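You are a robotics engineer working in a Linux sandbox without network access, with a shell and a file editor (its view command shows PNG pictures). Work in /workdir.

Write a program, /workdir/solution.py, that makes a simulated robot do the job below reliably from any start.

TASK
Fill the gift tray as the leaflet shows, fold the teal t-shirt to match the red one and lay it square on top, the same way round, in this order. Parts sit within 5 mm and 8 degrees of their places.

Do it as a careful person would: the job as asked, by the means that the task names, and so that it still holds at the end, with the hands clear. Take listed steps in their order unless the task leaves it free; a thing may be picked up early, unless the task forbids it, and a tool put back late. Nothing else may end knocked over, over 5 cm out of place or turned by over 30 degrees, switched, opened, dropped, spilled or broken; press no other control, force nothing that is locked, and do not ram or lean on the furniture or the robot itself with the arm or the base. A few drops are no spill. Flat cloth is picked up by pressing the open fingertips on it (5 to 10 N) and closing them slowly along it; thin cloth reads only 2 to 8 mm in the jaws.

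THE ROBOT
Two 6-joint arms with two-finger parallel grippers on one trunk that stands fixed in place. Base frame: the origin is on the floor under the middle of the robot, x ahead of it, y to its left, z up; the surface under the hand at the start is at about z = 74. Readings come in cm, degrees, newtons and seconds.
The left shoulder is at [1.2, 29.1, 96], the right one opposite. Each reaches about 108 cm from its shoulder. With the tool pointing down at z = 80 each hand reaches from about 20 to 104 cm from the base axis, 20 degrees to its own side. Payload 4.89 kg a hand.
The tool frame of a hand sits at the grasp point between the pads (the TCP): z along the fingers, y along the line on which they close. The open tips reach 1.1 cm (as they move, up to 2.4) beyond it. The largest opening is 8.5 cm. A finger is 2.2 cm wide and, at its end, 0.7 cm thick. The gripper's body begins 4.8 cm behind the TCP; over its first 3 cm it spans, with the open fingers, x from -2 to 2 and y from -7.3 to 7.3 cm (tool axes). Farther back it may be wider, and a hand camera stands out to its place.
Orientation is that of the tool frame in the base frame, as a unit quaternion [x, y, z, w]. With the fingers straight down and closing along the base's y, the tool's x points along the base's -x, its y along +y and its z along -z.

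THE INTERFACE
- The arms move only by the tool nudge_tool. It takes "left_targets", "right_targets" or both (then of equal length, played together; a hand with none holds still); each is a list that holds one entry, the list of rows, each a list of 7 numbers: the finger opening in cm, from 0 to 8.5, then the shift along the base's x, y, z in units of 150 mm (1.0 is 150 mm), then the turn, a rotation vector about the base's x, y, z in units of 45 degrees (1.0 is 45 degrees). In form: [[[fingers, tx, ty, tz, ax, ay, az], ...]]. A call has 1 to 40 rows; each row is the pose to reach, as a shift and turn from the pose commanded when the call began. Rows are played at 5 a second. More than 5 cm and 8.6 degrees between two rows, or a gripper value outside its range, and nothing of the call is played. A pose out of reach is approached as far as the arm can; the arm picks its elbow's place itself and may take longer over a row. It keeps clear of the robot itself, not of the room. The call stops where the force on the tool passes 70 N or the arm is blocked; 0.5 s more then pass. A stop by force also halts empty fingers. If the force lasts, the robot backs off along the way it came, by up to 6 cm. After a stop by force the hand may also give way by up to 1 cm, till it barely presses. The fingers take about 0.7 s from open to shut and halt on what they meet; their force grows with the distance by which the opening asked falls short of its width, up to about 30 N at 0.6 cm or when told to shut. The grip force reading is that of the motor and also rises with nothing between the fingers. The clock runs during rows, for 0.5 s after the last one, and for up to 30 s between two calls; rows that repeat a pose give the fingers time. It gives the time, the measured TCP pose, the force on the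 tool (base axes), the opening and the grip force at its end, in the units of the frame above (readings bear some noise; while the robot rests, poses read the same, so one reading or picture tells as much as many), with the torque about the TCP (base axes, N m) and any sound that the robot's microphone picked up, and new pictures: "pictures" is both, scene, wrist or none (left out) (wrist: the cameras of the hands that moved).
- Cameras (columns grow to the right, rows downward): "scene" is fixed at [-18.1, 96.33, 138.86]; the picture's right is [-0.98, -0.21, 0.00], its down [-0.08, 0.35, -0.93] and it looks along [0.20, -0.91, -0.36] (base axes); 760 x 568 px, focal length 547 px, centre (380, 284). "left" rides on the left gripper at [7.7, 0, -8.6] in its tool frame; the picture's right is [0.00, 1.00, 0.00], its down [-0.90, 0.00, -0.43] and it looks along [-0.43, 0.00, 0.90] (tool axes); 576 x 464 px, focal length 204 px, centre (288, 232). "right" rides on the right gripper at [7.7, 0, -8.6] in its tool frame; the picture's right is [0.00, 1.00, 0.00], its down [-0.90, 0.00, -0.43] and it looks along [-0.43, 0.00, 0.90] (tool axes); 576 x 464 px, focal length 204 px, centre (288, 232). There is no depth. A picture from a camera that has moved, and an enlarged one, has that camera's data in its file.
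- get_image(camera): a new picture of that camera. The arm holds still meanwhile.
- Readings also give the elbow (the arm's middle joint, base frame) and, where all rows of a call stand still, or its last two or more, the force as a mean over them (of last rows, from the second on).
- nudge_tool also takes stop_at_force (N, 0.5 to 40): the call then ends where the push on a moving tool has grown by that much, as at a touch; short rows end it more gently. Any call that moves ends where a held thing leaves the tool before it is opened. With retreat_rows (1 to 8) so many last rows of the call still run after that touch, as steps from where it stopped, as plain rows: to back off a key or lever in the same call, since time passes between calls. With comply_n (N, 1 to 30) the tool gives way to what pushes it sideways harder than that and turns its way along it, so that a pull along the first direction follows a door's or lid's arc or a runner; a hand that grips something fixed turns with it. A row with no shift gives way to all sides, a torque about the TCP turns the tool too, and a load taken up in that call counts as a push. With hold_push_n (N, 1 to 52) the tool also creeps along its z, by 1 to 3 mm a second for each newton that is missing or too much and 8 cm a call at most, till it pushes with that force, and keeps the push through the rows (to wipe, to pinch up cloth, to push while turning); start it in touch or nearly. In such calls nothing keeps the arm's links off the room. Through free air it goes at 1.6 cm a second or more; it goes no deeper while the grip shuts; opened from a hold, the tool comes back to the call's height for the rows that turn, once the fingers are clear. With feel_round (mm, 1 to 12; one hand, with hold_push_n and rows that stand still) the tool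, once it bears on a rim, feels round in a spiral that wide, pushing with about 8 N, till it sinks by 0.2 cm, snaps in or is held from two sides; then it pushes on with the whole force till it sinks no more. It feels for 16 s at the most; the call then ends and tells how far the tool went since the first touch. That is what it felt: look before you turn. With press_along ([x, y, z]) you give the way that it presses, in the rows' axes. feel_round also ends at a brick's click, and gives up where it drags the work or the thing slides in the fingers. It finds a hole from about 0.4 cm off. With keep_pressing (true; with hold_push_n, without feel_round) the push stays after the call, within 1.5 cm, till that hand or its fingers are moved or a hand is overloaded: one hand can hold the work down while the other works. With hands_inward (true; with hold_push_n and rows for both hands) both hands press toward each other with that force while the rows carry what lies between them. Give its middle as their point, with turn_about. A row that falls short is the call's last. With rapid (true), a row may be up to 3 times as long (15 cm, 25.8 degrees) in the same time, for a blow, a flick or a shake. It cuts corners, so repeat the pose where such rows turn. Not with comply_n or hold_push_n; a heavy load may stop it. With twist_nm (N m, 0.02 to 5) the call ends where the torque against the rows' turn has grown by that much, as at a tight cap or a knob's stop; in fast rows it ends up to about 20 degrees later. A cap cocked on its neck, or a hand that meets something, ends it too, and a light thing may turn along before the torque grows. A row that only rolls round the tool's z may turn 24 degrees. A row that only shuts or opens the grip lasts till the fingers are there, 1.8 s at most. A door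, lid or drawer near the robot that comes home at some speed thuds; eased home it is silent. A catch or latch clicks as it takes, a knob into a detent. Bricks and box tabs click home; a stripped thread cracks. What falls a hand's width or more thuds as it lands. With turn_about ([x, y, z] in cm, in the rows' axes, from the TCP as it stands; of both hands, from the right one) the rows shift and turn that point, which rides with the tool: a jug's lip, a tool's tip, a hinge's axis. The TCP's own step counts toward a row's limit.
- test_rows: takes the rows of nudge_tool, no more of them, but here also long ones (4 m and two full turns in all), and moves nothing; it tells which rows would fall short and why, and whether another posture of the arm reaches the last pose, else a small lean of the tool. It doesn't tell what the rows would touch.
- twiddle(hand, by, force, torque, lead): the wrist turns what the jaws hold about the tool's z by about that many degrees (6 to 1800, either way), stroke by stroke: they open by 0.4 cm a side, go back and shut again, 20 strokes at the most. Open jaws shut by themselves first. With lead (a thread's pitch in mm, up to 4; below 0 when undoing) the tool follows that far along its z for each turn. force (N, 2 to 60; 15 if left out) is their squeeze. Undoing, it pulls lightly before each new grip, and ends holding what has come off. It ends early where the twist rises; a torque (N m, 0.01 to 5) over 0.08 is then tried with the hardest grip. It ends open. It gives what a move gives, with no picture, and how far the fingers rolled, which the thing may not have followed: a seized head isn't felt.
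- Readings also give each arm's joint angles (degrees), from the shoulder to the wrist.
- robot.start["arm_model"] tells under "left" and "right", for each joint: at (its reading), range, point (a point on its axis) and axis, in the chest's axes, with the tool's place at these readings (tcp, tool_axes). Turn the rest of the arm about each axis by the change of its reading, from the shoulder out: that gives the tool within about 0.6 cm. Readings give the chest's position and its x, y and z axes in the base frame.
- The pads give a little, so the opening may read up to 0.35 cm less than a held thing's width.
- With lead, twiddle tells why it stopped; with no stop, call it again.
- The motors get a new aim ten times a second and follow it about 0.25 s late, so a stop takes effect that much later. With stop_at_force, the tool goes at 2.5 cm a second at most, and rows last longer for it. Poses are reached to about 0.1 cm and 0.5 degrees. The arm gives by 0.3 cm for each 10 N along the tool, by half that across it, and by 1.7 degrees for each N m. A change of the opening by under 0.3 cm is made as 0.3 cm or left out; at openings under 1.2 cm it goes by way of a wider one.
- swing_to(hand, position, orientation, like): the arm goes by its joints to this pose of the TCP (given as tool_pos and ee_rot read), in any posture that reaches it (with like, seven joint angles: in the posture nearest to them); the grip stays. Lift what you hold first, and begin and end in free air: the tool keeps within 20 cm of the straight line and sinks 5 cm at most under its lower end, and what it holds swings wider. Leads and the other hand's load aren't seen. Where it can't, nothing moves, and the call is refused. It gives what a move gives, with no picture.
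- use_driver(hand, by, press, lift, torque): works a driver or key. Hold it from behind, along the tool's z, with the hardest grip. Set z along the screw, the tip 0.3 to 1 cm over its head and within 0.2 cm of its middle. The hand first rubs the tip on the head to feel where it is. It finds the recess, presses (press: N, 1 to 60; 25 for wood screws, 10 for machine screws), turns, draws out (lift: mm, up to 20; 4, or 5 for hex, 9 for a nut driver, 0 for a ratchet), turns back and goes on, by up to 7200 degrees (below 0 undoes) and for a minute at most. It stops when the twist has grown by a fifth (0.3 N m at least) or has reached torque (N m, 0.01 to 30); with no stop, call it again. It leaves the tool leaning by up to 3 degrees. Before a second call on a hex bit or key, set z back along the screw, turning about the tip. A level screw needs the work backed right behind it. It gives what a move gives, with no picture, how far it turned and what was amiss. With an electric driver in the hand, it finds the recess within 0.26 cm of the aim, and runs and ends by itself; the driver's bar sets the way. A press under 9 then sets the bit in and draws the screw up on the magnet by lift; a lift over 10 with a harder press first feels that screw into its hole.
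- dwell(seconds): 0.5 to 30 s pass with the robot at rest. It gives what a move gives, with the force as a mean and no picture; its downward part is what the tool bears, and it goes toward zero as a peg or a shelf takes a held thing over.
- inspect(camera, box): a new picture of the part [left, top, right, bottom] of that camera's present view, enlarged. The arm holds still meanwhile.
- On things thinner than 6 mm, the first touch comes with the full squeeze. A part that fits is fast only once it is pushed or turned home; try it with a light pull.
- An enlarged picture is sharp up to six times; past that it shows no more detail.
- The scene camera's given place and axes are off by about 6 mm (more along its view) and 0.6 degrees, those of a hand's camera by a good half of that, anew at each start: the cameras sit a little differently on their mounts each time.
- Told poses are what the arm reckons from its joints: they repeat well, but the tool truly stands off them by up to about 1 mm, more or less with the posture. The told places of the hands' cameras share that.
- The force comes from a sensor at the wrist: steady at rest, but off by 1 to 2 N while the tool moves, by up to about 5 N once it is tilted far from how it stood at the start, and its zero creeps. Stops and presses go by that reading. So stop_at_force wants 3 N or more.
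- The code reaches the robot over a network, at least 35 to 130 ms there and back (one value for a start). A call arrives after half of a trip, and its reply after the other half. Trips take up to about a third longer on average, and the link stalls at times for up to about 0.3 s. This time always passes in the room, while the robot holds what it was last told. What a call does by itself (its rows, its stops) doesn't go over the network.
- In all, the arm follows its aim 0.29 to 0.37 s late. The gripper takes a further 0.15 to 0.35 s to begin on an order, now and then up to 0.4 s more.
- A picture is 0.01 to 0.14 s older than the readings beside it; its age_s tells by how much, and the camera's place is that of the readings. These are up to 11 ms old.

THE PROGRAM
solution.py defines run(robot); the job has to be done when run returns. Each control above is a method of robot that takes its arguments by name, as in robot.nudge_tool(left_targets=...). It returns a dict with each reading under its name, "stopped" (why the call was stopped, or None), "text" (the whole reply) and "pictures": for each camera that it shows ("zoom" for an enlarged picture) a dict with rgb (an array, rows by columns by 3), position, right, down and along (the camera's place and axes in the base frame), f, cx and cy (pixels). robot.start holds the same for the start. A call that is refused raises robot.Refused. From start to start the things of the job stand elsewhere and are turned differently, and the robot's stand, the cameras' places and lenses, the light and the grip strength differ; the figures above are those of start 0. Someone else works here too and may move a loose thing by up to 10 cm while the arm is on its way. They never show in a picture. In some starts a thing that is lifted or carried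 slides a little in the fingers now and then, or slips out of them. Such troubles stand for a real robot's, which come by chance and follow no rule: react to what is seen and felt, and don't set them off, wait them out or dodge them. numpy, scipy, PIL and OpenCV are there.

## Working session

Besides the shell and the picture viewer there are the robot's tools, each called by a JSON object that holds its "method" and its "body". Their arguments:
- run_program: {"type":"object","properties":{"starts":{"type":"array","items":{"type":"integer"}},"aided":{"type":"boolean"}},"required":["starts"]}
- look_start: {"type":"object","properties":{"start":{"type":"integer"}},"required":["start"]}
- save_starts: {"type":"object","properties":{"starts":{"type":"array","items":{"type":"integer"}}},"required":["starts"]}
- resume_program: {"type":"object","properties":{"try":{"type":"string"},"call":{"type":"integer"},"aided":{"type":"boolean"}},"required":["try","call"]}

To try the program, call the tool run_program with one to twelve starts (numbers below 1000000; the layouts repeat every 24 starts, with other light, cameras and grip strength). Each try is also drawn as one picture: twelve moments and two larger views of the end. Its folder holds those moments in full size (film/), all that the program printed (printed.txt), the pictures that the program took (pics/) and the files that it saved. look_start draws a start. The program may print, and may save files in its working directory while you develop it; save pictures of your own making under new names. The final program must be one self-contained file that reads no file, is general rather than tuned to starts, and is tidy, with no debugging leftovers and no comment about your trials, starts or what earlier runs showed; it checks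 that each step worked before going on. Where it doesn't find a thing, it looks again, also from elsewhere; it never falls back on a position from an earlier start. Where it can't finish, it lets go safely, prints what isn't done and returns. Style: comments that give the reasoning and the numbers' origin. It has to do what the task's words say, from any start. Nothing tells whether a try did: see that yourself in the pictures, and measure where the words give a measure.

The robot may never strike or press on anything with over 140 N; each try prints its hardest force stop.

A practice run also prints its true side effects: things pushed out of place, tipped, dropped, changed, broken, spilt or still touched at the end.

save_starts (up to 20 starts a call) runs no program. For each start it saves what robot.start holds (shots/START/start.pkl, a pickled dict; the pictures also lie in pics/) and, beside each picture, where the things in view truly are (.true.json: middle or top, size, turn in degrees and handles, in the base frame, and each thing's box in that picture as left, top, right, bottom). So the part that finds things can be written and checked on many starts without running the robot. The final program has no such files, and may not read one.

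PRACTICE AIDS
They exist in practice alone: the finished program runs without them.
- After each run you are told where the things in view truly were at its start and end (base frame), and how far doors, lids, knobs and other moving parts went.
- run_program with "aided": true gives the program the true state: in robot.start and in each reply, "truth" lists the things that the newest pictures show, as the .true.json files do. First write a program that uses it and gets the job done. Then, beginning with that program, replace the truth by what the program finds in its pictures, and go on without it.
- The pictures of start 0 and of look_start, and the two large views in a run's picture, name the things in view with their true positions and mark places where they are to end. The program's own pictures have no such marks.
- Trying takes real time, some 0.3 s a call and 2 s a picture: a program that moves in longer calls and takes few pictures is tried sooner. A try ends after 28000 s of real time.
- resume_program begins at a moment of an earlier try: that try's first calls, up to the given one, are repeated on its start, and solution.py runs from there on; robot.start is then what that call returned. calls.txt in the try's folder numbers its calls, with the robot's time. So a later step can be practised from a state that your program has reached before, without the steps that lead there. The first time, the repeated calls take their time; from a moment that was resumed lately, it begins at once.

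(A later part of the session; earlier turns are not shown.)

```bash
cd /workdir; cat solution.py | sed -n 420,900p
```

```text
        fit = least_squares(misfit, state[:free], loss='soft_l1')
        state[:free] = fit.x
    return state[:3], state[3:], np.sum(abs(fit.fun[:-6]) < 2) / len(views) / len(EDGE_MIDDLES)


def guess_tray(view):
    """Rough frames of the tray, both ways round, from the folded shirt that lies on top in it."""
    points, cell = grid((82, -40), (36, 50), 0.25), 0.25
    for colour in ('red', 'teal'):
        mask = view.sample(view.mask(colour), at_height(points, PILE_TOP))
        for blob in blobs(cv2.morphologyEx(mask, cv2.MORPH_OPEN, np.ones((5, 5), np.uint8)))[:1]:
            middle, size, turn = cv2.minAreaRect(points[blob].astype(np.float32))
            if blob.sum() * cell ** 2 > 0.45 * PILE_SIZE.prod() and norm(np.sort(size)[::-1] - PILE_SIZE) < 4:
                turn = wrap(turn + (0 if size[0] > size[1] else 90) - 45, 180) + 45
                for way in (turn, wrap(turn + 180)):
                    yield np.array([*(middle - turned(PILE_MIDDLE, way)), way])


def find_table_edge(view):
    """The x of the table's near edge: the wooden floor is tinted and the table is not."""
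    points = grid((64, -18), (12, 18), 0.2)
    tint = np.median(view.sample(view.colours()[1], at_height(points, TABLE), 1.0), axis=1)
    return points[np.argmax(np.cumsum(np.minimum(tint, 0.4) - 0.2)), 0, 0]


def floor_under(xy, tray):
    """The height on which a part at this place stands."""
    x, y = local(xy[:2], tray)
    if abs(x) > TRAY_HALF[0] or abs(y) > TRAY_HALF[1]:
        return TABLE
    if any(norm((x, y) - part.pocket) < 0.45 for part in PARTS):
        return POCKET_FLOOR
    return INSERT_TOP if x < INSERT_END else PILE_TOP


def spot_parts(view, tray, table_edge):
    """Rough places of the parts in a wide view: {part: xy}."""
    points, cell = grid((84, -22), (28, 52), 0.15), 0.15
    in_tray = (abs(local(points, tray)) < TRAY_HALF).all(-1)
    spots = at_height(points, np.where(in_tray, INSERT_TOP, TABLE) + 1.2)
    brightness = view.sample(view.colours()[2], spots)
    # The red shirt's print, the ribbon reels beyond the tray and the floor have the parts' colours too.
    wrong = ((abs(local(points, tray) - PILE_MIDDLE) < (7, 6)).all(-1)
             | (local(points, tray)[..., 1] < -TRAY_HALF[1] - 6) | (points[..., 0] < table_edge + 0.6))
    best = {}
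    for colour in {part.colour for part in PARTS}:
        mask = (view.sample(view.mask(colour) * 255, spots) > 100) & ~wrong
        gap = 5 if colour == 'rust' else 9     # a bracelet's thin ring may show gaps
        mask = cv2.morphologyEx(mask.astype(np.uint8), cv2.MORPH_CLOSE, np.ones((gap, gap), np.uint8))
        for blob in blobs(mask):
            middle, size, _ = cv2.minAreaRect(points[blob].astype(np.float32))
            area = blob.sum() * cell ** 2
            if area < (8 if colour in ('rust', 'green') else 2.5) or min(size) < 3 or max(size) > 9:
                continue
            kinds = [part for part in PARTS if part.colour == colour]
            if colour == 'rust':       # the purse's red is about as bright as the table, the strap's under half
                kinds = kinds[1:] if np.median(brightness[blob]) > -0.58 else kinds[:1]
            best.setdefault(kinds[0], np.array(middle))
    return best


def still_there(view, part, frame, floor, slack):
    """Whether a slanting view shows the part's colour all round the rim of its top, give or take slack."""
    rims = placed(0.94 * part.outline, frame) + grid((0, 0), slack, slack / 2).reshape(-1, 1, 2)
    mask = cv2.dilate(view.mask(part.colour, 1.6), np.ones((3, 3)))
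    return view.sample(mask, at_height(rims, floor + part.height - 0.2)).mean(1).max() > 0.85


def fit_part(view, part, guess, floor):
    """Fit a part's frame to its outline, from a guess within about 1.5 cm.  None if it isn't there."""
    mask = view.mask('leather' if part.outline is COIL else part.colour)
    mask = cv2.morphologyEx(mask, cv2.MORPH_OPEN, np.ones((2, 2), np.uint8))
    mask[rows, columns] = norm(view.ground(np.c_[columns, rows], floor + part.height * 0.7) - guess) < 4.8
    patches = blobs(cv2.morphologyEx(mask, cv2.MORPH_CLOSE, np.ones((5, 5), np.uint8)))
    if not patches or patches[0].sum() < 150:
        return None
    top = floor + part.height - 0.1            # the edges are rounded by about 0.1 cm
    hull = cv2.convexHull(np.argwhere(patches[0])[:, ::-1].astype(np.float32))[:, 0]
    extent = (view.ground(hull, top) @ CIRCLE.T).max(0)

    def misfit(values):
        """How far the picture's outline reaches past the model's in each direction."""
        rim = placed(part.outline, values)
        foot = view.ground(view.project(at_height(rim, floor + 0.3)), top)
        return extent - (np.vstack([rim, foot]) @ CIRCLE.T).max(0) - values[3]

    middle = 2 * extent @ CIRCLE / len(CIRCLE)
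    turns = [0] if part.turn is None else range(0, 360, 45)
    fit = min((least_squares(misfit, [*middle, turn, 0], loss='soft_l1', f_scale=0.04, x_scale=[1, 1, 30, 1])
               for turn in turns), key=lambda f: f.cost)
    if np.percentile(abs(fit.fun), 70) > 0.1 or abs(fit.x[3]) > 0.25:
        return None
    frame = np.array([*fit.x[:2], wrap(fit.x[2])])
    if part.outline is PURSE:
        # The outline is the same both ways round; the brass stud sits 0.9 cm off the middle.
        gold = view.mask('yellow').astype(np.float32)
        studs = [view.sample(gold, at_height(placed(grid((x, 0), 0.5, 0.05), frame), top + 0.2)).mean()
                 for x in (0.9, -0.9)]
        if max(studs) < 0.05:
            return None
        frame[2] += 180 * np.argmax(studs)
    if part.outline is COIL:
        # The strap's end is a step of one thickness in the outline.  A dark seam runs along the
        # middle of that thickness, so the reddest point across it counts.
        angles, redness = frame[2] + np.arange(-30, 30, 0.25), view.colours()[1]
        band = np.array([[unit(a) * r for a in angles] for r in np.arange(2.44, 2.7, 0.03)]) + placed(COIL_AXIS, frame)
        along = view.sample(redness, at_height(band, top + 0.1)).max(0)
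        step = ndimage.gaussian_filter1d(along, 6, order=1)
        frame[2] = angles[np.argmin(step)]
    return frame


PARK = {hand: pose((66, 36 * side, 106), 0, OPEN) for hand, side in SIDE.items()}
GRIP_HEIGHT = 1.1      # fingertips above a part's foot: in a pocket they then clear the tray's rim
CARRY_FOOT = RIM_TOP + 2.3                     # clears the tallest part in its pocket by 1 cm


def over(hand, xy, z, yaw=0, opening=OPEN):
    """The upright pose that puts the camera above xy, or as near to it as the arm reaches."""
    tcp = xy[:2] + CAMERA_ARM * unit(yaw)
    tcp -= max(radius(hand, tcp) - (UPRIGHT_REACH - 2), 0) * unit(outward(hand, tcp))
    return drawn_in(hand, pose((*tcp, z), yaw, opening))


class Filler:
    """Finds the tray and puts the parts into it."""

    def __init__(self, rig):
        self.rig, self.tray, self.table_edge = rig, None, None
        self.spots, self.cloth = {}, np.zeros((0, 2))

    def travel(self, hand, goal):
        """Go to a pose by way of a height that is above the tray and the heap of cloth."""
        start = self.rig.aim[hand]
        level = max(min(start[2], goal[2]), TABLE + 12)
        self.rig.move({hand: [changed(start, max(level - start[2], 0)), changed(goal, max(level - goal[2], 0)), goal]},
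                      hold=1)

    def insert_view(self, tray, z, yaw=0):
        middle = placed(INSERT_MIDDLE, tray)
        self.travel('right', over('right', middle, z, yaw, self.rig.aim['right'][6]))
        return self.rig.zoom('right', self.rig.look('right'), ring(middle, 15, INSERT_TOP))

    def find_tray(self):
        """Find the tray by the shirt in it, then exactly by its insert."""
        for place in ((80, -48, 108), (82, -62, 112), (80, -28, 116)):
            self.travel('right', pose(place, 0, self.rig.aim['right'][6]))
            if any(self.refit_tray(guess) for guess in guess_tray(self.rig.look('right'))):
                return
        raise GiveUp('the tray was not found')

    def refit_tray(self, guess):
        view, rough = self.insert_view(guess, 98), not self.rig.calibrated('right')
        tray, _, share = fit_insert([view], seek_insert(view, guess), self.rig.mount['right'], calibrate=rough)
        if share > 0.35:                       # the wrong way round, a tenth of the edges fit
            self.tray = tray
        return share > 0.35

    def calibrate(self):
        """Views from three sides tell the camera's mounting error, which is more than a pocket's play."""
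        for _ in range(3):
            self.find_tray()
            views = [self.insert_view(self.tray, z, yaw) for z, yaw in ((100, 0), (92, 90), (88, 0), (92, -90))]
            tray, mount, share = fit_insert(views, self.tray, np.zeros(6), calibrate=True)
            if share > 0.55:
                self.tray, self.rig.mount['right'] = tray, mount
                return
        raise GiveUp('the views of the tray do not agree')

    def tray_stayed(self, view):
        """Whether a view at hand still shows the tray where it was; if not, find it anew."""
        tray, _, share = fit_insert([view], self.tray, self.rig.mount['right'])
        if share > 0.22 and norm(placed(INSERT_MIDDLE, tray) - placed(INSERT_MIDDLE, self.tray)) < 0.35:
            return True
        self.follow_tray()
        return False

    def follow_tray(self):
        if not self.refit_tray(self.tray):
            self.find_tray()

    def slide_tray(self, goal):
        """Draw the tray over the table by its left wall, until it stands at the frame goal."""
        def at(frame, z, opening):
            return tip_pose((*placed((0, TRAY_HALF[1]), frame), z), frame[2], opening)

        rig, low = self.rig, RIM_TOP - 1.8
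        for _ in range(5):
            self.follow_tray()
            if norm(self.tray[:2] - goal[:2]) < 1 and abs(self.tray[2] - goal[2]) < 3:
                return
            self.travel('right', at(self.tray, RIM_TOP + 1.5, 1.8))
            if rig.move({'right': at(self.tray, low, 1.8)}, step=0.5, stop_at_force=5):
                rig.move({'right': at(self.tray, low, 0)}, hold=1)
                # It is turned where its corners clear both the leaflet and the folded shirt.
                turning = [np.array([self.table_edge + 14, -36, frame[2]]) for frame in (self.tray, goal)]
                way = turning * int(abs(self.tray[2] - goal[2]) > 20) + [goal]
                rig.move({'right': [at(frame, low, 0) for ends in zip([self.tray] + way, way)
                                    for frame in np.linspace(*ends, 4)[1:]]}, step=2.5, hold=1)
                self.tray = np.array([*placed((0, -TRAY_HALF[1]), rig.aim['right'][[0, 1, 3]]), rig.aim['right'][3]])
                rig.move({'right': changed(rig.aim['right'], opening=1.8)}, hold=1)
            rig.move({'right': changed(rig.aim['right'], 6)})
        raise GiveUp('the tray could not be moved')

    def survey(self, wanted):
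        """Look over the table, from one place after another, until the wanted part shows."""
        for place in ((82, -22, 108), (80, -50, 104), (78, 2, 112), (88, -32, 100), (70, -30, 96)):
            self.travel('right', pose(place, 0, OPEN))
            view = self.rig.look('right')
            if self.table_edge is None:
                self.table_edge = find_table_edge(view)
            close = self.rig.zoom('right', view, ring(place - np.array([3, 0, 0]), 26, TABLE))
            for seen in (close, view):
                self.spots.update(spot_parts(seen, self.tray, self.table_edge))
            self.cloth = view.ground(np.argwhere(view.mask('teal'))[::9, ::-1], TABLE + 2)
            if wanted in self.spots:
                return self.spots[wanted]
        raise GiveUp(f'the {wanted.name} was not found')

    def measure(self, hand, part, xy):
        """A part's frame, seen from straight above it, or None if it is not there."""
        floor = floor_under(xy, self.tray)
        self.travel(hand, over(hand, xy, floor + 13))
        view = self.rig.zoom(hand, self.rig.look(hand), ring(xy, 4.5, floor + part.height))
        frame = fit_part(view, part, xy[:2], floor)
        if frame is not None and floor_under(frame, self.tray) != floor:
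            frame = fit_part(view, part, frame[:2], floor_under(frame, self.tray))
        return frame

    def room(self, part, frame, yaw):
        """The gap between the open fingers round a part and whatever else stands near, up to 2 cm."""
        things = [ring(xy, 3, 0)[:, :2] for other, xy in self.spots.items() if other is not part] + [self.cloth]
        if floor_under(frame, self.tray) == TABLE:
            # The tray's wall is higher than a part, where the fingers' linkage is 1 cm wider.
            things.append(placed([(x, TRAY_HALF[1] + 1) for x in np.arange(-20, 20.0)], self.tray))
        closing = unit(yaw + 90)
        half = np.ptp(turned(part.outline, frame[2]) @ closing) / 2
        fingers = [frame[:2] + s * (half + 1.2) * closing + t * unit(yaw) for s in (1, -1) for t in (0.8, -0.8)]
        return min(2.0, *(norm(np.vstack(things) - finger).min(initial=9) for finger in fingers))

    def choose_grip(self, hand, part, frame, goal):
        """The hand's yaw for picking and the turn it then makes: most room first, least twist second."""
        if part.outline is PURSE:              # flat sides only
            yaws = wrap(frame[2] + np.arange(0, 360, 90))
        elif part.outline is COIL:             # no pad on the strap's end
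            yaws = wrap(frame[2] + np.r_[-50:51:10, 130:231:10])
        else:
            yaws = np.arange(-90, 91, 10)

        def merit(yaw, turn):
            there = np.array([*goal[:2], frame[2] + turn])
            twist = max(abs(yaw - outward(hand, frame)), abs(yaw + turn - outward(hand, goal)))
            # The wrist turns by 175 degrees either way from about 12 degrees off the outward direction.
            return min(self.room(part, frame, yaw), self.room(part, there, yaw + turn)) - twist / 300 - 9 * (twist > 158)

        turn = wrap(goal[2] - frame[2])
        options = [(yaw, -yaw if part.turn is None else t) for yaw in yaws for t in (turn, turn - 360 * np.sign(turn))]
        return max(options, key=lambda option: merit(*option))

    def carry(self, hand, part, frame, goal_of, floor_there):
        """Pick a part up and set it down at goal_of(); returns None if it was not brought there,
        else whether it went all the way down."""
        rig, floor = self.rig, floor_under(frame, self.tray)
        yaw, turn = self.choose_grip(hand, part, frame, goal_of())
        closing = unit(yaw + 90)
        across = turned(part.outline, frame[2]) @ closing
        width, offset = np.ptp(across), closing * (across.max() + across.min()) / 2
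        rise = GRIP_HEIGHT + tip_length(width)
        grip = pose((*(frame[:2] + offset), floor + rise), yaw, width + 1.6)

        # Someone may have moved the part while the arm came, so look once more from just above.
        self.travel(hand, changed(grip, 3.0))
        if not still_there(rig.look(hand), part, frame, floor, 0.15 if rig.calibrated(hand) else 0.6):
            return None
        if not rig.move({hand: grip}, step=0.5, hold=1, stop_at_force=6):
            return None
        squeeze = width - 0.8                  # 0.6 cm short of the width gives the full grip
        rig.move({hand: changed(grip, opening=squeeze)}, hold=1)

        def held():
            return abs(rig.opening(hand) - width) < 0.6

        def at_goal(foot):
            return pose((*(goal_of()[:2] + turned(offset, turn)), foot + rise), yaw + turn, squeeze)

        foot, there = max(CARRY_FOOT, floor + 3), False
        try:
            if held():
                rig.move({hand: [changed(grip, foot - floor, squeeze), at_goal(foot)]}, step=3.5, hold=1)
            if held() and floor_there != TABLE and not self.tray_stayed(rig.look(hand)) and held():
                self.travel(hand, at_goal(foot))
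            there = held()
        finally:
            if not there and rig.opening(hand) > width - 0.6:      # held askew, or the tray is lost: put it back
                if norm(rig.aim[hand][:3] - grip[:3]) > 1:
                    self.travel(hand, changed(grip, 1.5, squeeze))
                    rig.move({hand: changed(grip, 0, squeeze)}, step=0.5, stop_at_force=4)
                rig.move({hand: changed(rig.aim[hand], opening=OPEN)}, hold=2)
        if not there:
            return None
        rig.move({hand: at_goal(floor_there + 1.6)}, step=1.5, hold=1)
        down = rig.move({hand: at_goal(floor_there + 0.05)}, step=0.25, hold=1, stop_at_force=4)
        rig.move({hand: changed(rig.aim[hand], opening=width + 1.0)}, hold=2)
        return down

    def hand_over(self, part, xy):
        """Have the left hand bring a part that lies beyond the right hand's reach."""
        taken = np.vstack([self.cloth] + [spot for other, spot in self.spots.items() if other is not part])
        free = max(grid((self.table_edge + 11, 0), (4, 10), 2).reshape(-1, 2), key=lambda p: norm(taken - p).min())
        self.travel('right', PARK['right'])
        frame = self.measure('left', part, xy)
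        if frame is not None:
            self.carry('left', part, frame, lambda: np.array([*free, frame[2]]), TABLE)
        self.travel('left', PARK['left'])

    def seated(self, part, frame, down=True):
        """The task allows 5 mm and 8 degrees.  A part that was not felt to go down may ride on the
        pocket's rim, so it passes only well within the pocket's play."""
        if frame is None:
            return False
        play = 0.38 if down else (part.pocket_size - np.ptp(turned(part.outline, part.turn or 0), axis=0)) / 2 - 0.04
        return ((abs(local(frame[:2], self.tray) - part.pocket) < play).all()
                and (part.turn is None or abs(wrap(frame[2] - part.home(self.tray)[2])) < 5))

    def fit(self, part):
        """Bring one part into its pocket, and look that it sits there."""
        frame = None
        for _ in range(8):
            if frame is None:
                xy = self.spots[part] if part in self.spots else self.survey(part)
                del self.spots[part]
                if radius('right', xy) > UPRIGHT_REACH + 1:
                    self.hand_over(part, xy)
                    continue
                frame = self.measure('right', part, xy)
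            if frame is None:
                continue
            down = self.carry('right', part, frame, lambda: part.home(self.tray), POCKET_FLOOR)
            self.follow_tray()
            frame = None if down is None else self.measure('right', part, part.home(self.tray))
            if self.seated(part, frame, down):
                self.spots[part] = frame[:2]
                return
        raise GiveUp(f'the {part.name} is not in its pocket')

    def fill(self):
        self.rig.move({'left': PARK['left']})
        self.calibrate()
        self.survey(PARTS[0])
        for part in PARTS:
            self.fit(part)
        self.check(PARTS[:-1])                 # a later part may have pushed an earlier one

    def check(self, parts):
        """Look that these parts still sit in their pockets, and put back any that does not."""
        self.spots = {part: part.home(self.tray)[:2] for part in PARTS}
        for part in parts:
            if not self.seated(part, self.measure('right', part, part.home(self.tray))):
                del self.spots[part]
                self.fit(part)


# ------------------------------------------------------------------ seeing the teal shirt

# The shirt's frame has its origin between the collar's two points, y across the shirt and
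# x down to the hem.  The pattern is measured in top views of the shirt lying flat.
COLLAR, SHOULDER, SLEEVE, CUFF, ARMPIT, HEM = (np.array(p) for p in (
    (0, 5.1), (4.6, 14.0), (11.7, 25.4), (20.0, 20.1), (18.6, 16.2), (43.3, 15.5)))
HALF_PATTERN = np.array([(1.7, 0), (1.25, 2.8), COLLAR, SHOULDER, SLEEVE, CUFF, ARMPIT, HEM])
UPPER_ARM = SHOULDER + 0.45 * (SLEEVE - SHOULDER)    # the line from here to the hem's corner runs in cloth
CELL = 0.25
CLOTH_GRID = grid((85, -15), (42, 65), CELL)
FINGER_ROWS = 0.12                             # fingers hide the picture from here down (in focal lengths)


def resampled(polygon, step):
    """Evenly spaced points round a polygon, and the outward normals there."""
    if cv2.contourArea(polygon.astype(np.float32), oriented=True) < 0:
        polygon = polygon[::-1]
    closed = np.vstack([polygon, polygon[:1]])
    run = np.r_[0, np.cumsum(norm(np.diff(closed, axis=0)))]
    at = np.linspace(0, run[-1], max(int(run[-1] / step), 8), endpoint=False)
    points = np.column_stack([np.interp(at, run, column) for column in closed.T])
    along = np.roll(points, -1, 0) - np.roll(points, 1, 0)
    return points, along[:, ::-1] * (1, -1) / np.maximum(norm(along), 1e-6)[:, None]


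PATTERN, PATTERN_NORMALS = resampled(np.vstack([HALF_PATTERN, HALF_PATTERN[:0:-1] * (1, -1)]), 1.0)


def print_mask(view):
    """The print, which is on the front only: white and yellow with teal all round.  Sheen on a
    wrinkle is pale too, but stays bluish."""
    hue, strength, brightness = view.colours()
    teal = cv2.morphologyEx(view.mask('teal'), cv2.MORPH_OPEN, np.ones((2, 2), np.uint8))
    inside = ndimage.binary_fill_holes(cv2.morphologyEx(teal, cv2.MORPH_CLOSE, np.ones((11, 11), np.uint8)))
    inside = ndimage.binary_erosion(inside, iterations=3)
    return (inside & (strength * np.cos(np.radians(hue)) > -0.2) & (brightness > -0.8)).astype(np.uint8)


class Cloth:
    """The teal shirt from above.  Later views only add what the fingers or the frame hide in the first."""

    def __init__(self, views, z=TABLE + 0.4):
        points = at_height(CLOTH_GRID, z)
        teal, self.print, known = np.zeros((3, *points.shape[:2]), bool)
        for view in views:
            teal |= ~known & (view.sample(view.mask('teal') * 255, points) > 127)
            self.print |= ~known & (view.sample(print_mask(view) * 255, points) > 127)
            clear = np.zeros(view.rgb.shape[:2], np.uint8)
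            clear[2:int(view.centre[1] + FINGER_ROWS * view.focal), 2:-2] = 1
            known |= view.sample(clear, points) > 0
        patches = blobs(cv2.morphologyEx((teal | self.print).astype(np.uint8), cv2.MORPH_CLOSE, np.ones((3, 3), np.uint8)))
        if not patches or patches[0].sum() * CELL ** 2 < 60:
            raise Setback('the teal shirt is not in sight')
        self.mask, self.eye = ndimage.binary_fill_holes(patches[0]), views[0].place
        self.print &= self.mask
        self.points, self.area = CLOTH_GRID[self.mask], self.mask.sum() * CELL ** 2
        border = max(cv2.findContours(self.mask.astype(np.uint8), cv2.RETR_EXTERNAL, cv2.CHAIN_APPROX_NONE)[0], key=len)
        border = CLOTH_GRID[border[:, 0, 1], border[:, 0, 0]]
        self.rim, self.normals = resampled(ndimage.gaussian_filter1d(border, 1.2, axis=0, mode='wrap'), 0.5)
        self.tree = cKDTree(self.rim)
        self.nearest = self.tree.query(CLOTH_GRID[::2, ::2])[1]      # a table of the nearest rim point, for speed

    def agreement(self, points, normals, slack):
        """For pattern points laid on the table: 1 on an edge that faces the same way, down to 0."""
        cell = np.clip(np.rint((points - CLOTH_GRID[0, 0]) / (2 * CELL)).astype(int), 0, np.array(self.nearest.shape) - 1)
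        index = self.nearest[cell[..., 0], cell[..., 1]]
        gap = points - self.rim[index]
        across = abs((gap * self.normals[index]).sum(-1))
        facing = (normals * self.normals[index]).sum(-1)
        return np.clip(1.5 - across / slack, 0, 1) * np.clip((facing - 0.8) / 0.1, 0, 1) * (norm(gap) < slack + 0.6)

    def settle(self, frame, use):
        """Refine a frame of the pattern on the edges that agree with it."""
        for slack in (1.2, 0.9, 0.7, 0.6):
            points = placed(PATTERN[use], frame)
            weight = self.agreement(points, turned(PATTERN_NORMALS[use], frame[2]), slack)
            index, middle = self.tree.query(points)[1], points.mean(0)
            normals, arms = self.normals[index], points - middle
            rows = np.c_[normals, (arms[:, 0] * normals[:, 1] - arms[:, 1] * normals[:, 0]) / 20] * weight[:, None]
            gaps = ((self.rim[index] - points) * normals).sum(1) * weight
            step = np.linalg.solve(rows.T @ rows + 0.3 * np.eye(3), rows.T @ gaps)
            turn = np.degrees(step[2] / 20)
            frame = np.array([*(middle + turned(frame[:2] - middle, turn) + step[:2]), frame[2] + turn])
        return frame

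    def piece(self, frame, use):
        """The frame of one piece of the pattern on its own, and how well that piece agrees."""
        frame = self.settle(frame, use)
        return frame, self.agreement(placed(PATTERN[use], frame), turned(PATTERN_NORMALS[use], frame[2]), 0.7).mean()

    def collar(self, place, inward, within=(0, 1.5)):
        """Where the collar of the folded shirt lies, in the frame of the place at which it is
        expected; endlessly far off if it is rumpled."""
        frame = np.array([*place, inward])
        collar, fit = max((self.piece(np.array([*start, inward + turn]), PATTERN[:, 0] < 2.5)
                           for start in placed(grid((0, 0), within, 1.5).reshape(-1, 2), frame) for turn in (-6, 0, 6)),
                          key=lambda found: found[1])
        return local(collar[:2], frame) if fit > 0.62 else np.full(2, np.inf)   # the side folds take a quarter of it

    def match(self, use=slice(None), near=None):
        """Lay the pattern on the outline, if wished near a given frame.  Returns its frame and
        how well each pattern point agrees."""
        mine, span = self.rim[::3], 6          # chords of 9 cm along both outlines are laid on each other
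        chords = np.roll(mine, -span, 0) - mine
        theirs = np.roll(PATTERN, -9, 0) - PATTERN
        i, j = np.nonzero(abs(norm(chords)[:, None] - norm(theirs)) < 0.6)
        spin = (chords[i] @ (1, 1j)) / (theirs[j] @ (1, 1j))
        spin /= abs(spin)
        shift = (mine + chords / 2)[i] @ (1, 1j) - spin * ((PATTERN + theirs / 2)[j] @ (1, 1j))
        points = spin[:, None] * (PATTERN[use][::2] @ (1, 1j)) + shift[:, None]
        normals = spin[:, None] * (PATTERN_NORMALS[use][::2] @ (1, 1j))
        rough = self.agreement(np.stack([points.real, points.imag], -1), np.stack([normals.real, normals.imag], -1), 1.2)
        frames = np.c_[shift.real, shift.imag, np.angle(spin, deg=True)][np.argsort(-rough.sum(1))]
        if near is not None:
            close = (norm(frames[:, :2] - near[:2]) < 9) & (abs(wrap(frames[:, 2] - near[2])) < 20)
            frames = np.vstack([near, frames[close]])
        frames = [self.settle(frame, use) for frame in frames[:40]]
        fits = [self.agreement(placed(PATTERN, f), turned(PATTERN_NORMALS, f[2]), 0.7) for f in frames]
```

```bash
cd /workdir; cat solution.py | sed -n 900,1230p
```

```text
        fits = [self.agreement(placed(PATTERN, f), turned(PATTERN_NORMALS, f[2]), 0.7) for f in frames]
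        best = int(np.argmax([fit[use].sum() for fit in fits]))
        return frames[best], fits[best]

    def legs(self, length):
        """For each point of the outline, the chords to the points this far before and after it."""
        return [np.roll(self.rim, int(way * 2 * length), 0) - self.rim for way in (1, -1)]

    def angles(self, length):
        back, ahead = self.legs(length)
        return np.angle((back @ (1, 1j)) / (ahead @ (1, 1j)), deg=True) % 360

    def corners(self):
        """Tips of the outline: place, direction into the cloth, and likeness to a flat corner of the pattern."""
        near, far = self.angles(1.5), self.angles(4)
        blunt = near + far
        tips = np.nonzero((blunt == ndimage.minimum_filter1d(blunt, 11, mode='wrap')) & (far < max(140, far.min() + 20)))[0]
        back, ahead = self.legs(4)
        inward = back / norm(back)[:, None] + ahead / norm(ahead)[:, None]
        # A corner of the cloth is a sharp right angle between straight edges; a fold's end is round.
        likeness = np.clip(1.3 - abs(near - 100) / 35 - abs(far - 93) / 35 - (8 - norm(back) - norm(ahead)), 0, 1)
        return [(self.rim[k], bearing(inward[k]), likeness[k]) for k in tips]

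    def corner_at(self, frame, fit, corner, side, within=9):
        """The sleeve's tip or the hem's corner on one side, as place and direction into the cloth.
        Where it does not lie flat, the outline's nearest tip stands in for it.  None if there is none."""
        point, inward = placed(corner * (1, side), frame), frame[2] + side * (-135 if corner is HEM else -77)
        if fit[norm(PATTERN - corner * (1, side)) < 4].mean() > 0.75:
            return point, inward
        tip = min(self.corners(), key=lambda c: norm(c[0] - point) + abs(wrap(c[1] - inward)) / 15)
        return tip[:2] if norm(tip[0] - point) < within and abs(wrap(tip[1] - inward)) < max(70, 8 * within) else None

    def upper_arm(self, frame, side):
        """The same for the upper edge of a sleeve, which shows even where the tip is tucked under."""
        gap, k = self.tree.query(placed(UPPER_ARM * (1, side), frame))
        inward = bearing(-self.normals.take(range(k - 4, k + 5), axis=0, mode='wrap').sum(0))
        return (self.rim[k], inward) if gap < 5 and abs(wrap(inward - frame[2] + side * 45)) < 60 else None

    def long_edged(self, point):
        """Whether both edges at a corner run straight for 13 cm: at the hem they do, a cuff has 10."""
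        return (norm(self.legs(13))[:, self.tree.query(point)[1]] > 12.4).all()

    def sleeve_merit(self, point):
        """How likely a tip is a sleeve's: that has a short edge and an angle of 82 degrees.  Tips
        near the robot count less, for there the cloth was last held and lies rolled up."""
        free = min(point[0] - self.rim[:, 0].min(), 20) / 5
        blunt = min(abs(self.angles(5)[self.tree.query(point)[1]] - 82), 40) / 18
        return free - blunt - 1.7 * self.long_edged(point)

    def box(self, near):
        """The frame and size of the rectangle round the cloth, with its x axis near this direction."""
        turn = near + wrap(cv2.minAreaRect(self.rim.astype(np.float32))[2] - near, 90)
        # The least rectangle leans on single bumps, so its turn is refined on the straight sides.
        slants = wrap(np.degrees(np.arctan2(self.normals[:, 1], self.normals[:, 0])) - turn, 90)
        turn += np.mean(slants[abs(slants) < 12])
        points = turned(self.rim, -turn)
        return np.array([*turned((points.min(0) + points.max(0)) / 2, turn), turn]), np.ptp(points, axis=0)

    def edge(self, frame, axis, sign, lanes):
        """How far the cloth reaches along an axis of a frame, in 2 cm wide lanes across that axis."""
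        points = local(self.points, frame)
        return np.array([sign * np.max(sign * points[abs(points[:, 1 - axis] - lane) < 1, axis], initial=-99)
                         for lane in lanes])


# ------------------------------------------------------------------ handling the shirt

BITE, OUTSIDE = 4.5, 1.1       # the jaws' opening for a pinch, and how much of it lies beyond the edge
# The strip's width at the shoulders and at the hem.  Folded in half it is as wide as the red
# shirt, and the taper hides the lower half under the upper one even if they lie a little askew.
WIDTHS = np.array([19.6, 17.2])
SHIRT_Y = 3.0                  # the shirt is folded about this y, where both arms reach all of it
FREE_Y = -3.5                  # the folded shirt ends up left of this, so the tray fits beside it
FAR = -1                       # with the collar at the right, the shirt's y axis points at the robot
RECOGNISED = 52                # crumpled shapes agree with the pattern at up to 50 of its points
ROUNDS = 36                    # of laying the shirt down, before the work is given up
HEAP_AREA, SPREAD_AREA = 450, 700              # cm2; flat it covers 1500, doubled half of that


class Grip:
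    """A pinch at a corner or on an edge.  The hand leans only across its jaws, so that both
    fingertips touch; the inner finger stays put while the outer one pushes the edge up to it."""

    def __init__(self, hand, point, inward, yaw, lean, floor=TABLE, tilt=0):
        self.hand, self.yaw, self.tilt = hand, yaw, tilt
        self.closing = unit(yaw + 90) * (unit(yaw + 90) @ unit(inward))
        self.point = point + 2.0 * unit(inward) + (BITE - OUTSIDE - 2.0) * self.closing
        self.seized = self.point + (self.closing / max(norm(self.closing), 0.1) - self.closing) * BITE / 2
        # On several layers a tilt brings the outer finger down to the table, so that it takes them all.
        self.lean = lean * unit(yaw) + tilt * self.closing
        # 0.2 cm under the floor makes the arm press with 7 N; a leaning finger is 1.1 cm lower at its edge.
        self.z = floor - 0.2 + 1.1 * np.sin(np.radians(abs(lean)))

    def at(self, opening, up=0.0):
        z = self.z + up + opening / 2 * np.sin(np.radians(self.tilt))
        return tip_pose((*(self.point - self.closing * opening / 2), z), self.yaw, opening, self.lean)

    def in_reach(self):
        return min(spare_reach(self.hand, self.at(*state)) for state in ((BITE, 0), (BITE, 7), (0, 0))) > 0.6

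    def nearest_finger(self):
        return tip_of(self.at(BITE))[0] - BITE / 2 * abs(unit(self.yaw + 90)[0])


class Folder:
    """Spreads the teal shirt, folds it and lays it on the red one."""

    def __init__(self, rig, filler):
        self.rig, self.filler, self.edge = rig, filler, filler.table_edge
        self.random, self.rounds = np.random.default_rng(0), 0
        self.tray_home = None                  # where the tray belongs while it is drawn away

    # ---- single moves

    def withdraw(self, hands=tuple(SIDE)):
        """Take empty hands back to their own sides.  Drawing in an arm is always in reach; where the
        hands stand in each other's way the upper one goes first, or else both step aside."""
        rig = self.rig
        for _ in range(4):
            arrived = []
            for hand in sorted(hands, key=lambda h: -rig.aim[h][2]):
                p = rig.aim[hand]
                back = reaching(hand, tip_of(p) + at_height(-5 * unit(outward(hand, p)), 6), p[3], p[6], lean=p[4:6])
                arrived.append(rig.move({hand: [back, PARK[hand]]}))
            if all(arrived):
                return
            for hand in SIDE:
                rig.move({hand: self.aside(hand, rig.aim[hand])})
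        raise GiveUp("the arms are in each other's way")

    def scan(self, z=TABLE + 0.4):
        """The shirt from above, with the hands out of the way; z is the height of its outline."""
        rig = self.rig
        if norm(rig.aim['left'][:3] - rig.aim['right'][:3]) < 25:
            rig.move({hand: self.aside(hand, rig.aim[hand]) for hand in SIDE})
        for shift in (0, -35, 12):
            views = []
            for ahead, y, height, lean in ((17, -3, 33, 0), (21, -10, 36, 15)):
                eye = reaching('right', (self.edge + ahead, y + shift, TABLE + height), 0, OPEN, lean)
                if not rig.move({'left': PARK['left'], 'right': eye}):
                    self.withdraw()
                    rig.move({'right': eye})
                views.append(rig.look('right'))
            try:
                return Cloth(views, z)
            except Setback:
                continue
        raise GiveUp('the teal shirt was not found')

    def holds(self, hand):
        return self.rig.aim[hand][6] == 0 and self.rig.opening(hand) > 0.06        # one layer reads 0.1 or more

    def carry(self, goals, holding=None, **options):
        """Move with cloth in the fingers, and see that it is still there."""
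        arrived = self.rig.move(goals, **options)
        if not all(map(self.holds, holding or goals)):
            raise Setback('the cloth slipped out of the fingers')
        if not arrived and 'stop_at_force' not in options:
            raise Setback('a move was cut short')
        return arrived

    def choices(self, hand, point, inward, closing, turn=0, least_lean=0, **kind):
        """The pinches that are in reach and on the table, best first: closing as wanted, leaning
        little, and leaving the wrist room for a later turn."""
        point = np.array([max(point[0], self.edge + 0.3), point[1]])
        found, out = [], outward(hand, point)
        for yaw in wrap(closing + 90 + np.arange(0, 360, 15) - out) + out:
            sign = 1 if abs(yaw - out) < 90 else -1
            # Beyond 40 degrees the camera would touch the table.
            grips = (Grip(hand, point, inward, yaw, sign * lean, **kind) for lean in range(least_lean, 41, 5))
            grip = next(filter(Grip.in_reach, grips), None)
            if grip and abs(yaw - out) < 150 and abs(yaw + turn) < 175 and grip.nearest_finger() > self.edge:
                found.append((abs(wrap(yaw + 90 - closing, 180)) / 45 + norm(grip.lean) / 35 + abs(yaw - out) / 400, grip))
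        return [grip for _, grip in sorted(found, key=lambda item: item[0])]

    @staticmethod
    def aside(hand, p):
        return drawn_in(hand, p + (0, 9 * SIDE[hand], 3, 0, 0, 0, 0))

    def approach(self, grips):
        """The way down to the cloth; hands that work close together come in from their own sides."""
        close = int(len(grips) == 2 and norm(grips[0].point - grips[1].point) < 25)
        return {g.hand: [self.aside(g.hand, g.at(BITE, 7))] * close + [g.at(BITE, up) for up in (7, 1, 0)]
                for g in grips}

    def feasible(self, *options):
        """Of lists of pinches, one list a hand, the first pinches that go together; else None."""
        for grips in list(zip(*options))[:5]:
            rows = self.approach(grips)
            if self.rig.can({g.hand: rows[g.hand] + [g.at(0)] for g in grips}):
                return grips
        return None

    def pinch(self, *grips):
        """Press the open fingers on the cloth and close them.  Returns whether all hands hold it."""
        rig = self.rig
        rig.move(self.approach(grips))
        if any(norm(rig.aim[g.hand][:3] - g.at(BITE)[:3]) > 1.5 for g in grips):
            raise Setback('the way to the cloth was blocked')
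        shares = (0.67, 0.33, 0, 0, 0)
        if not rig.move({g.hand: [g.at(share * BITE, 0.02 * k) for k, share in enumerate(shares)] for g in grips}):
            rig.move({g.hand: changed(rig.aim[g.hand], opening=0) for g in grips}, hold=3)
        return all(self.holds(g.hand) for g in grips)

    def take(self, *grips):
        if not self.pinch(*grips):
            raise Setback('the fingers missed the cloth')

    def release(self, ways):
        """Let go and wipe off: the piece that stood in the jaws is pushed over the way it should lie."""
        def path(hand):
            p, way = self.rig.aim[hand], ways[hand]
            return [reaching(hand, tip_of(p) + (*(way * ahead), up), p[3], 3.0, lean=p[4:6])
                    for ahead, up in ((0, 0.1), (0.1, 0.2), (0.2, 0.3), (2.5, 0.3), (4.5, 1), (4.5, 8))]

        if not self.rig.move({hand: path(hand) for hand in ways}):         # at the end of an arm's reach
            self.rig.move({hand: drawn_in(hand, changed(self.rig.aim[hand], 8, 3.0)) for hand in ways})

    def let_go(self):
        """After a setback: one hand puts down whatever is still held, well inside the table."""
        rig = self.rig
        for hand in SIDE:
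            rig.sync(hand)
        last = max(filter(self.holds, SIDE), key=lambda h: rig.aim[h][2], default=None)
        empty = [h for h in SIDE if h != last]
        rig.move({h: changed(rig.aim[h], 0.5, BITE) for h in empty}, hold=2)
        self.withdraw(empty)
        if last:
            self.put_down(last)
            self.withdraw([last])

    def put_down(self, hand):
        """Lift the cloth clear of everything and trail it onto the table, left of where the tray can be."""
        p = self.rig.aim[hand]
        up = reaching(hand, tip_of(p) * (1, 1, 0) + (-3, 0, TABLE + 56), p[3], lean=p[4:6])
        trail = [reaching(hand, (self.edge + 15, y, TABLE + z), 0) for y, z in ((6, 56), (6, 40), (22, 3))]
        self.rig.move({hand: [up] + trail})
        self.release({hand: unit(90)})

    def tips(self):
        return {hand: tip_of(self.rig.aim[hand]) for hand in SIDE}

    def stretch(self, places, yaws):
        """Lift the cloth between both hands and draw them apart till it is taut; returns their distance."""
        rig, tips = self.rig, self.tips()
        middle, line = (places['left'] + places['right']) / 2, places['left'] - places['right']
        line, gap = line / norm(line), norm(tips['left'] - tips['right'])

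        def apart(distance):
            return {h: reaching(h, middle + SIDE[h] * line * distance / 2, yaws[h], least=45) for h in SIDE}

        gap = max(gap - 0.5, 20)
        self.carry({h: [reaching(h, tips[h] + (-2, 0, 6), rig.aim[h][3], lean=rig.aim[h][4:6]), goal]
                    for h, goal in apart(gap).items()})
        if self.carry(apart(62), step=1, stop_at_force=3.5):     # no two points of the shirt are 57 cm apart
            raise Setback('the cloth never came taut')
        tips = self.tips()
        return norm(tips['left'] - tips['right']) - 1.0          # the stop comes about 1 cm late

    def fling(self, ends, heights, yaws):
        """Swing the hanging cloth out and draw it back onto the table, so that it trails flat."""
        def at(hand, ahead, up):
            return reaching(hand, (self.edge + ahead, ends[hand][1], heights[hand] + up), yaws[hand], least=45)

        self.carry({h: at(h, 11, 2) for h in SIDE})
        self.carry({h: [at(h, *row) for row in ((24, 2), (37, 1), (40, -3), (38, -12), (32, -20))] for h in SIDE},
                   step=14.9, rapid=True)
        self.carry({h: reaching(h, ends[h], yaws[h], least=27) for h in SIDE})

    def swing(self, starts, goals, shares=(0.2, 0.4, 0.6, 0.8, 1), arch=0.7):
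        """Carry a flap along an arc from the poses starts to {hand: (tip, yaw, lean)}, or some shares of it."""
        paths = {hand: [] for hand in goals}
        for hand, (end, yaw, lean) in goals.items():
            start = starts[hand]
            span = end - tip_of(start)
            for share in shares:
                ahead, up = unit(180 - 180 * share)
                tip = tip_of(start) + span * (1 + ahead) / 2 + (0, 0, arch * up * max(norm(span[:2]) / 2, 4))
                paths[hand].append(reaching(hand, tip, start[3] + share * (yaw - start[3]),
                                            lean=start[4:6] + share * (lean - start[4:6])))
        self.carry(paths, step=4)

    # ---- from the heap to a flat shirt

    def lowest_corner(self, hand):
        """Let the cloth hang from one hand and trail it onto the table, so that its lowest point,
        a corner, lies free for the other hand."""
        rig, other, side = self.rig, OTHER[hand], SIDE[hand]
        x = self.edge + 17
        top = reaching(hand, (x, -8 * side, TABLE + 62), outward(hand, (x, -8 * side)), least=60)
        lift = reaching(hand, tip_of(rig.aim[hand]) + (-3, 0, 12), rig.aim[hand][3], lean=rig.aim[hand][4:6])
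        away = drawn_in(other, changed(rig.aim[other], 3, OPEN))
        self.carry({hand: [lift, top], other: [away, PARK[other]]}, [hand])
        self.carry({hand: [changed(top, up) for up in (-12, -12, 0, 0, -12, -12, 0, 0)]}, step=13, rapid=True)
        # A bunched shirt hangs so short that it ends next to the holding hand; it is then trailed lower.
        for trail in (((-8, 54), (30, 20)), ((-12, 44), (28, 7))):
            self.carry({hand: [reaching(hand, (x, y * side, TABLE + z), 0, least=30) for y, z in trail],
                        other: [PARK[other], pose((x + 5, -14 * side, 104), 0, OPEN)]}, [hand])
            ends = sorted((c for c in Cloth([rig.look(other)]).corners() if side * c[0][1] < 15),
                          key=lambda c: side * c[0][1] - 3 * c[2])
            grips = next(filter(None, (self.feasible(self.choices(other, point, inward, inward))
                                       for point, inward, _ in ends[:2])), None)
            if grips and self.pinch(*grips):
                return other
            self.withdraw([other])
        raise Setback('the trailing corner was not caught')

    def firm_floor(self, points):
        """How far points lie inside the floors that bear a pinch: the red shirt, and the table beside the tray."""
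        points = local(points, self.filler.tray)
        return np.maximum((PILE_SIZE / 2 - abs(points - PILE_MIDDLE)).min(-1), (abs(points) - TRAY_HALF).max(-1) - 1)

    def single_grip(self, hand, point, inward, height=0):
        """A pinch for one hand alone, clear of the tray's walls and of the other hand's park; or None."""
        floor = floor_under(point, self.filler.tray) + height
        clear = self.firm_floor(point) > 3 and SIDE[hand] * point[1] > -25
        return clear and self.feasible(self.choices(hand, point, inward, inward, floor=floor)[:2])

    def take_top_layer(self, point, closing, heights):
        """Pinch from above and no deeper than it takes, for layers that are pinched together stay
        together.  Returns the hand that holds the cloth, or None."""
        hand = 'right' if self.single_grip('right', point, closing) else 'left'
        for height in heights:
            grips = self.single_grip(hand, point, closing, height)
            # A doubled layer reads 0.2; a thinner bite slips out.
            if grips and self.pinch(*grips) and (self.rig.opening(hand) > 0.17 or height == 0):
                return hand
        self.let_go()
        return None

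    def take_corner(self, cloth, frame, fit):
```

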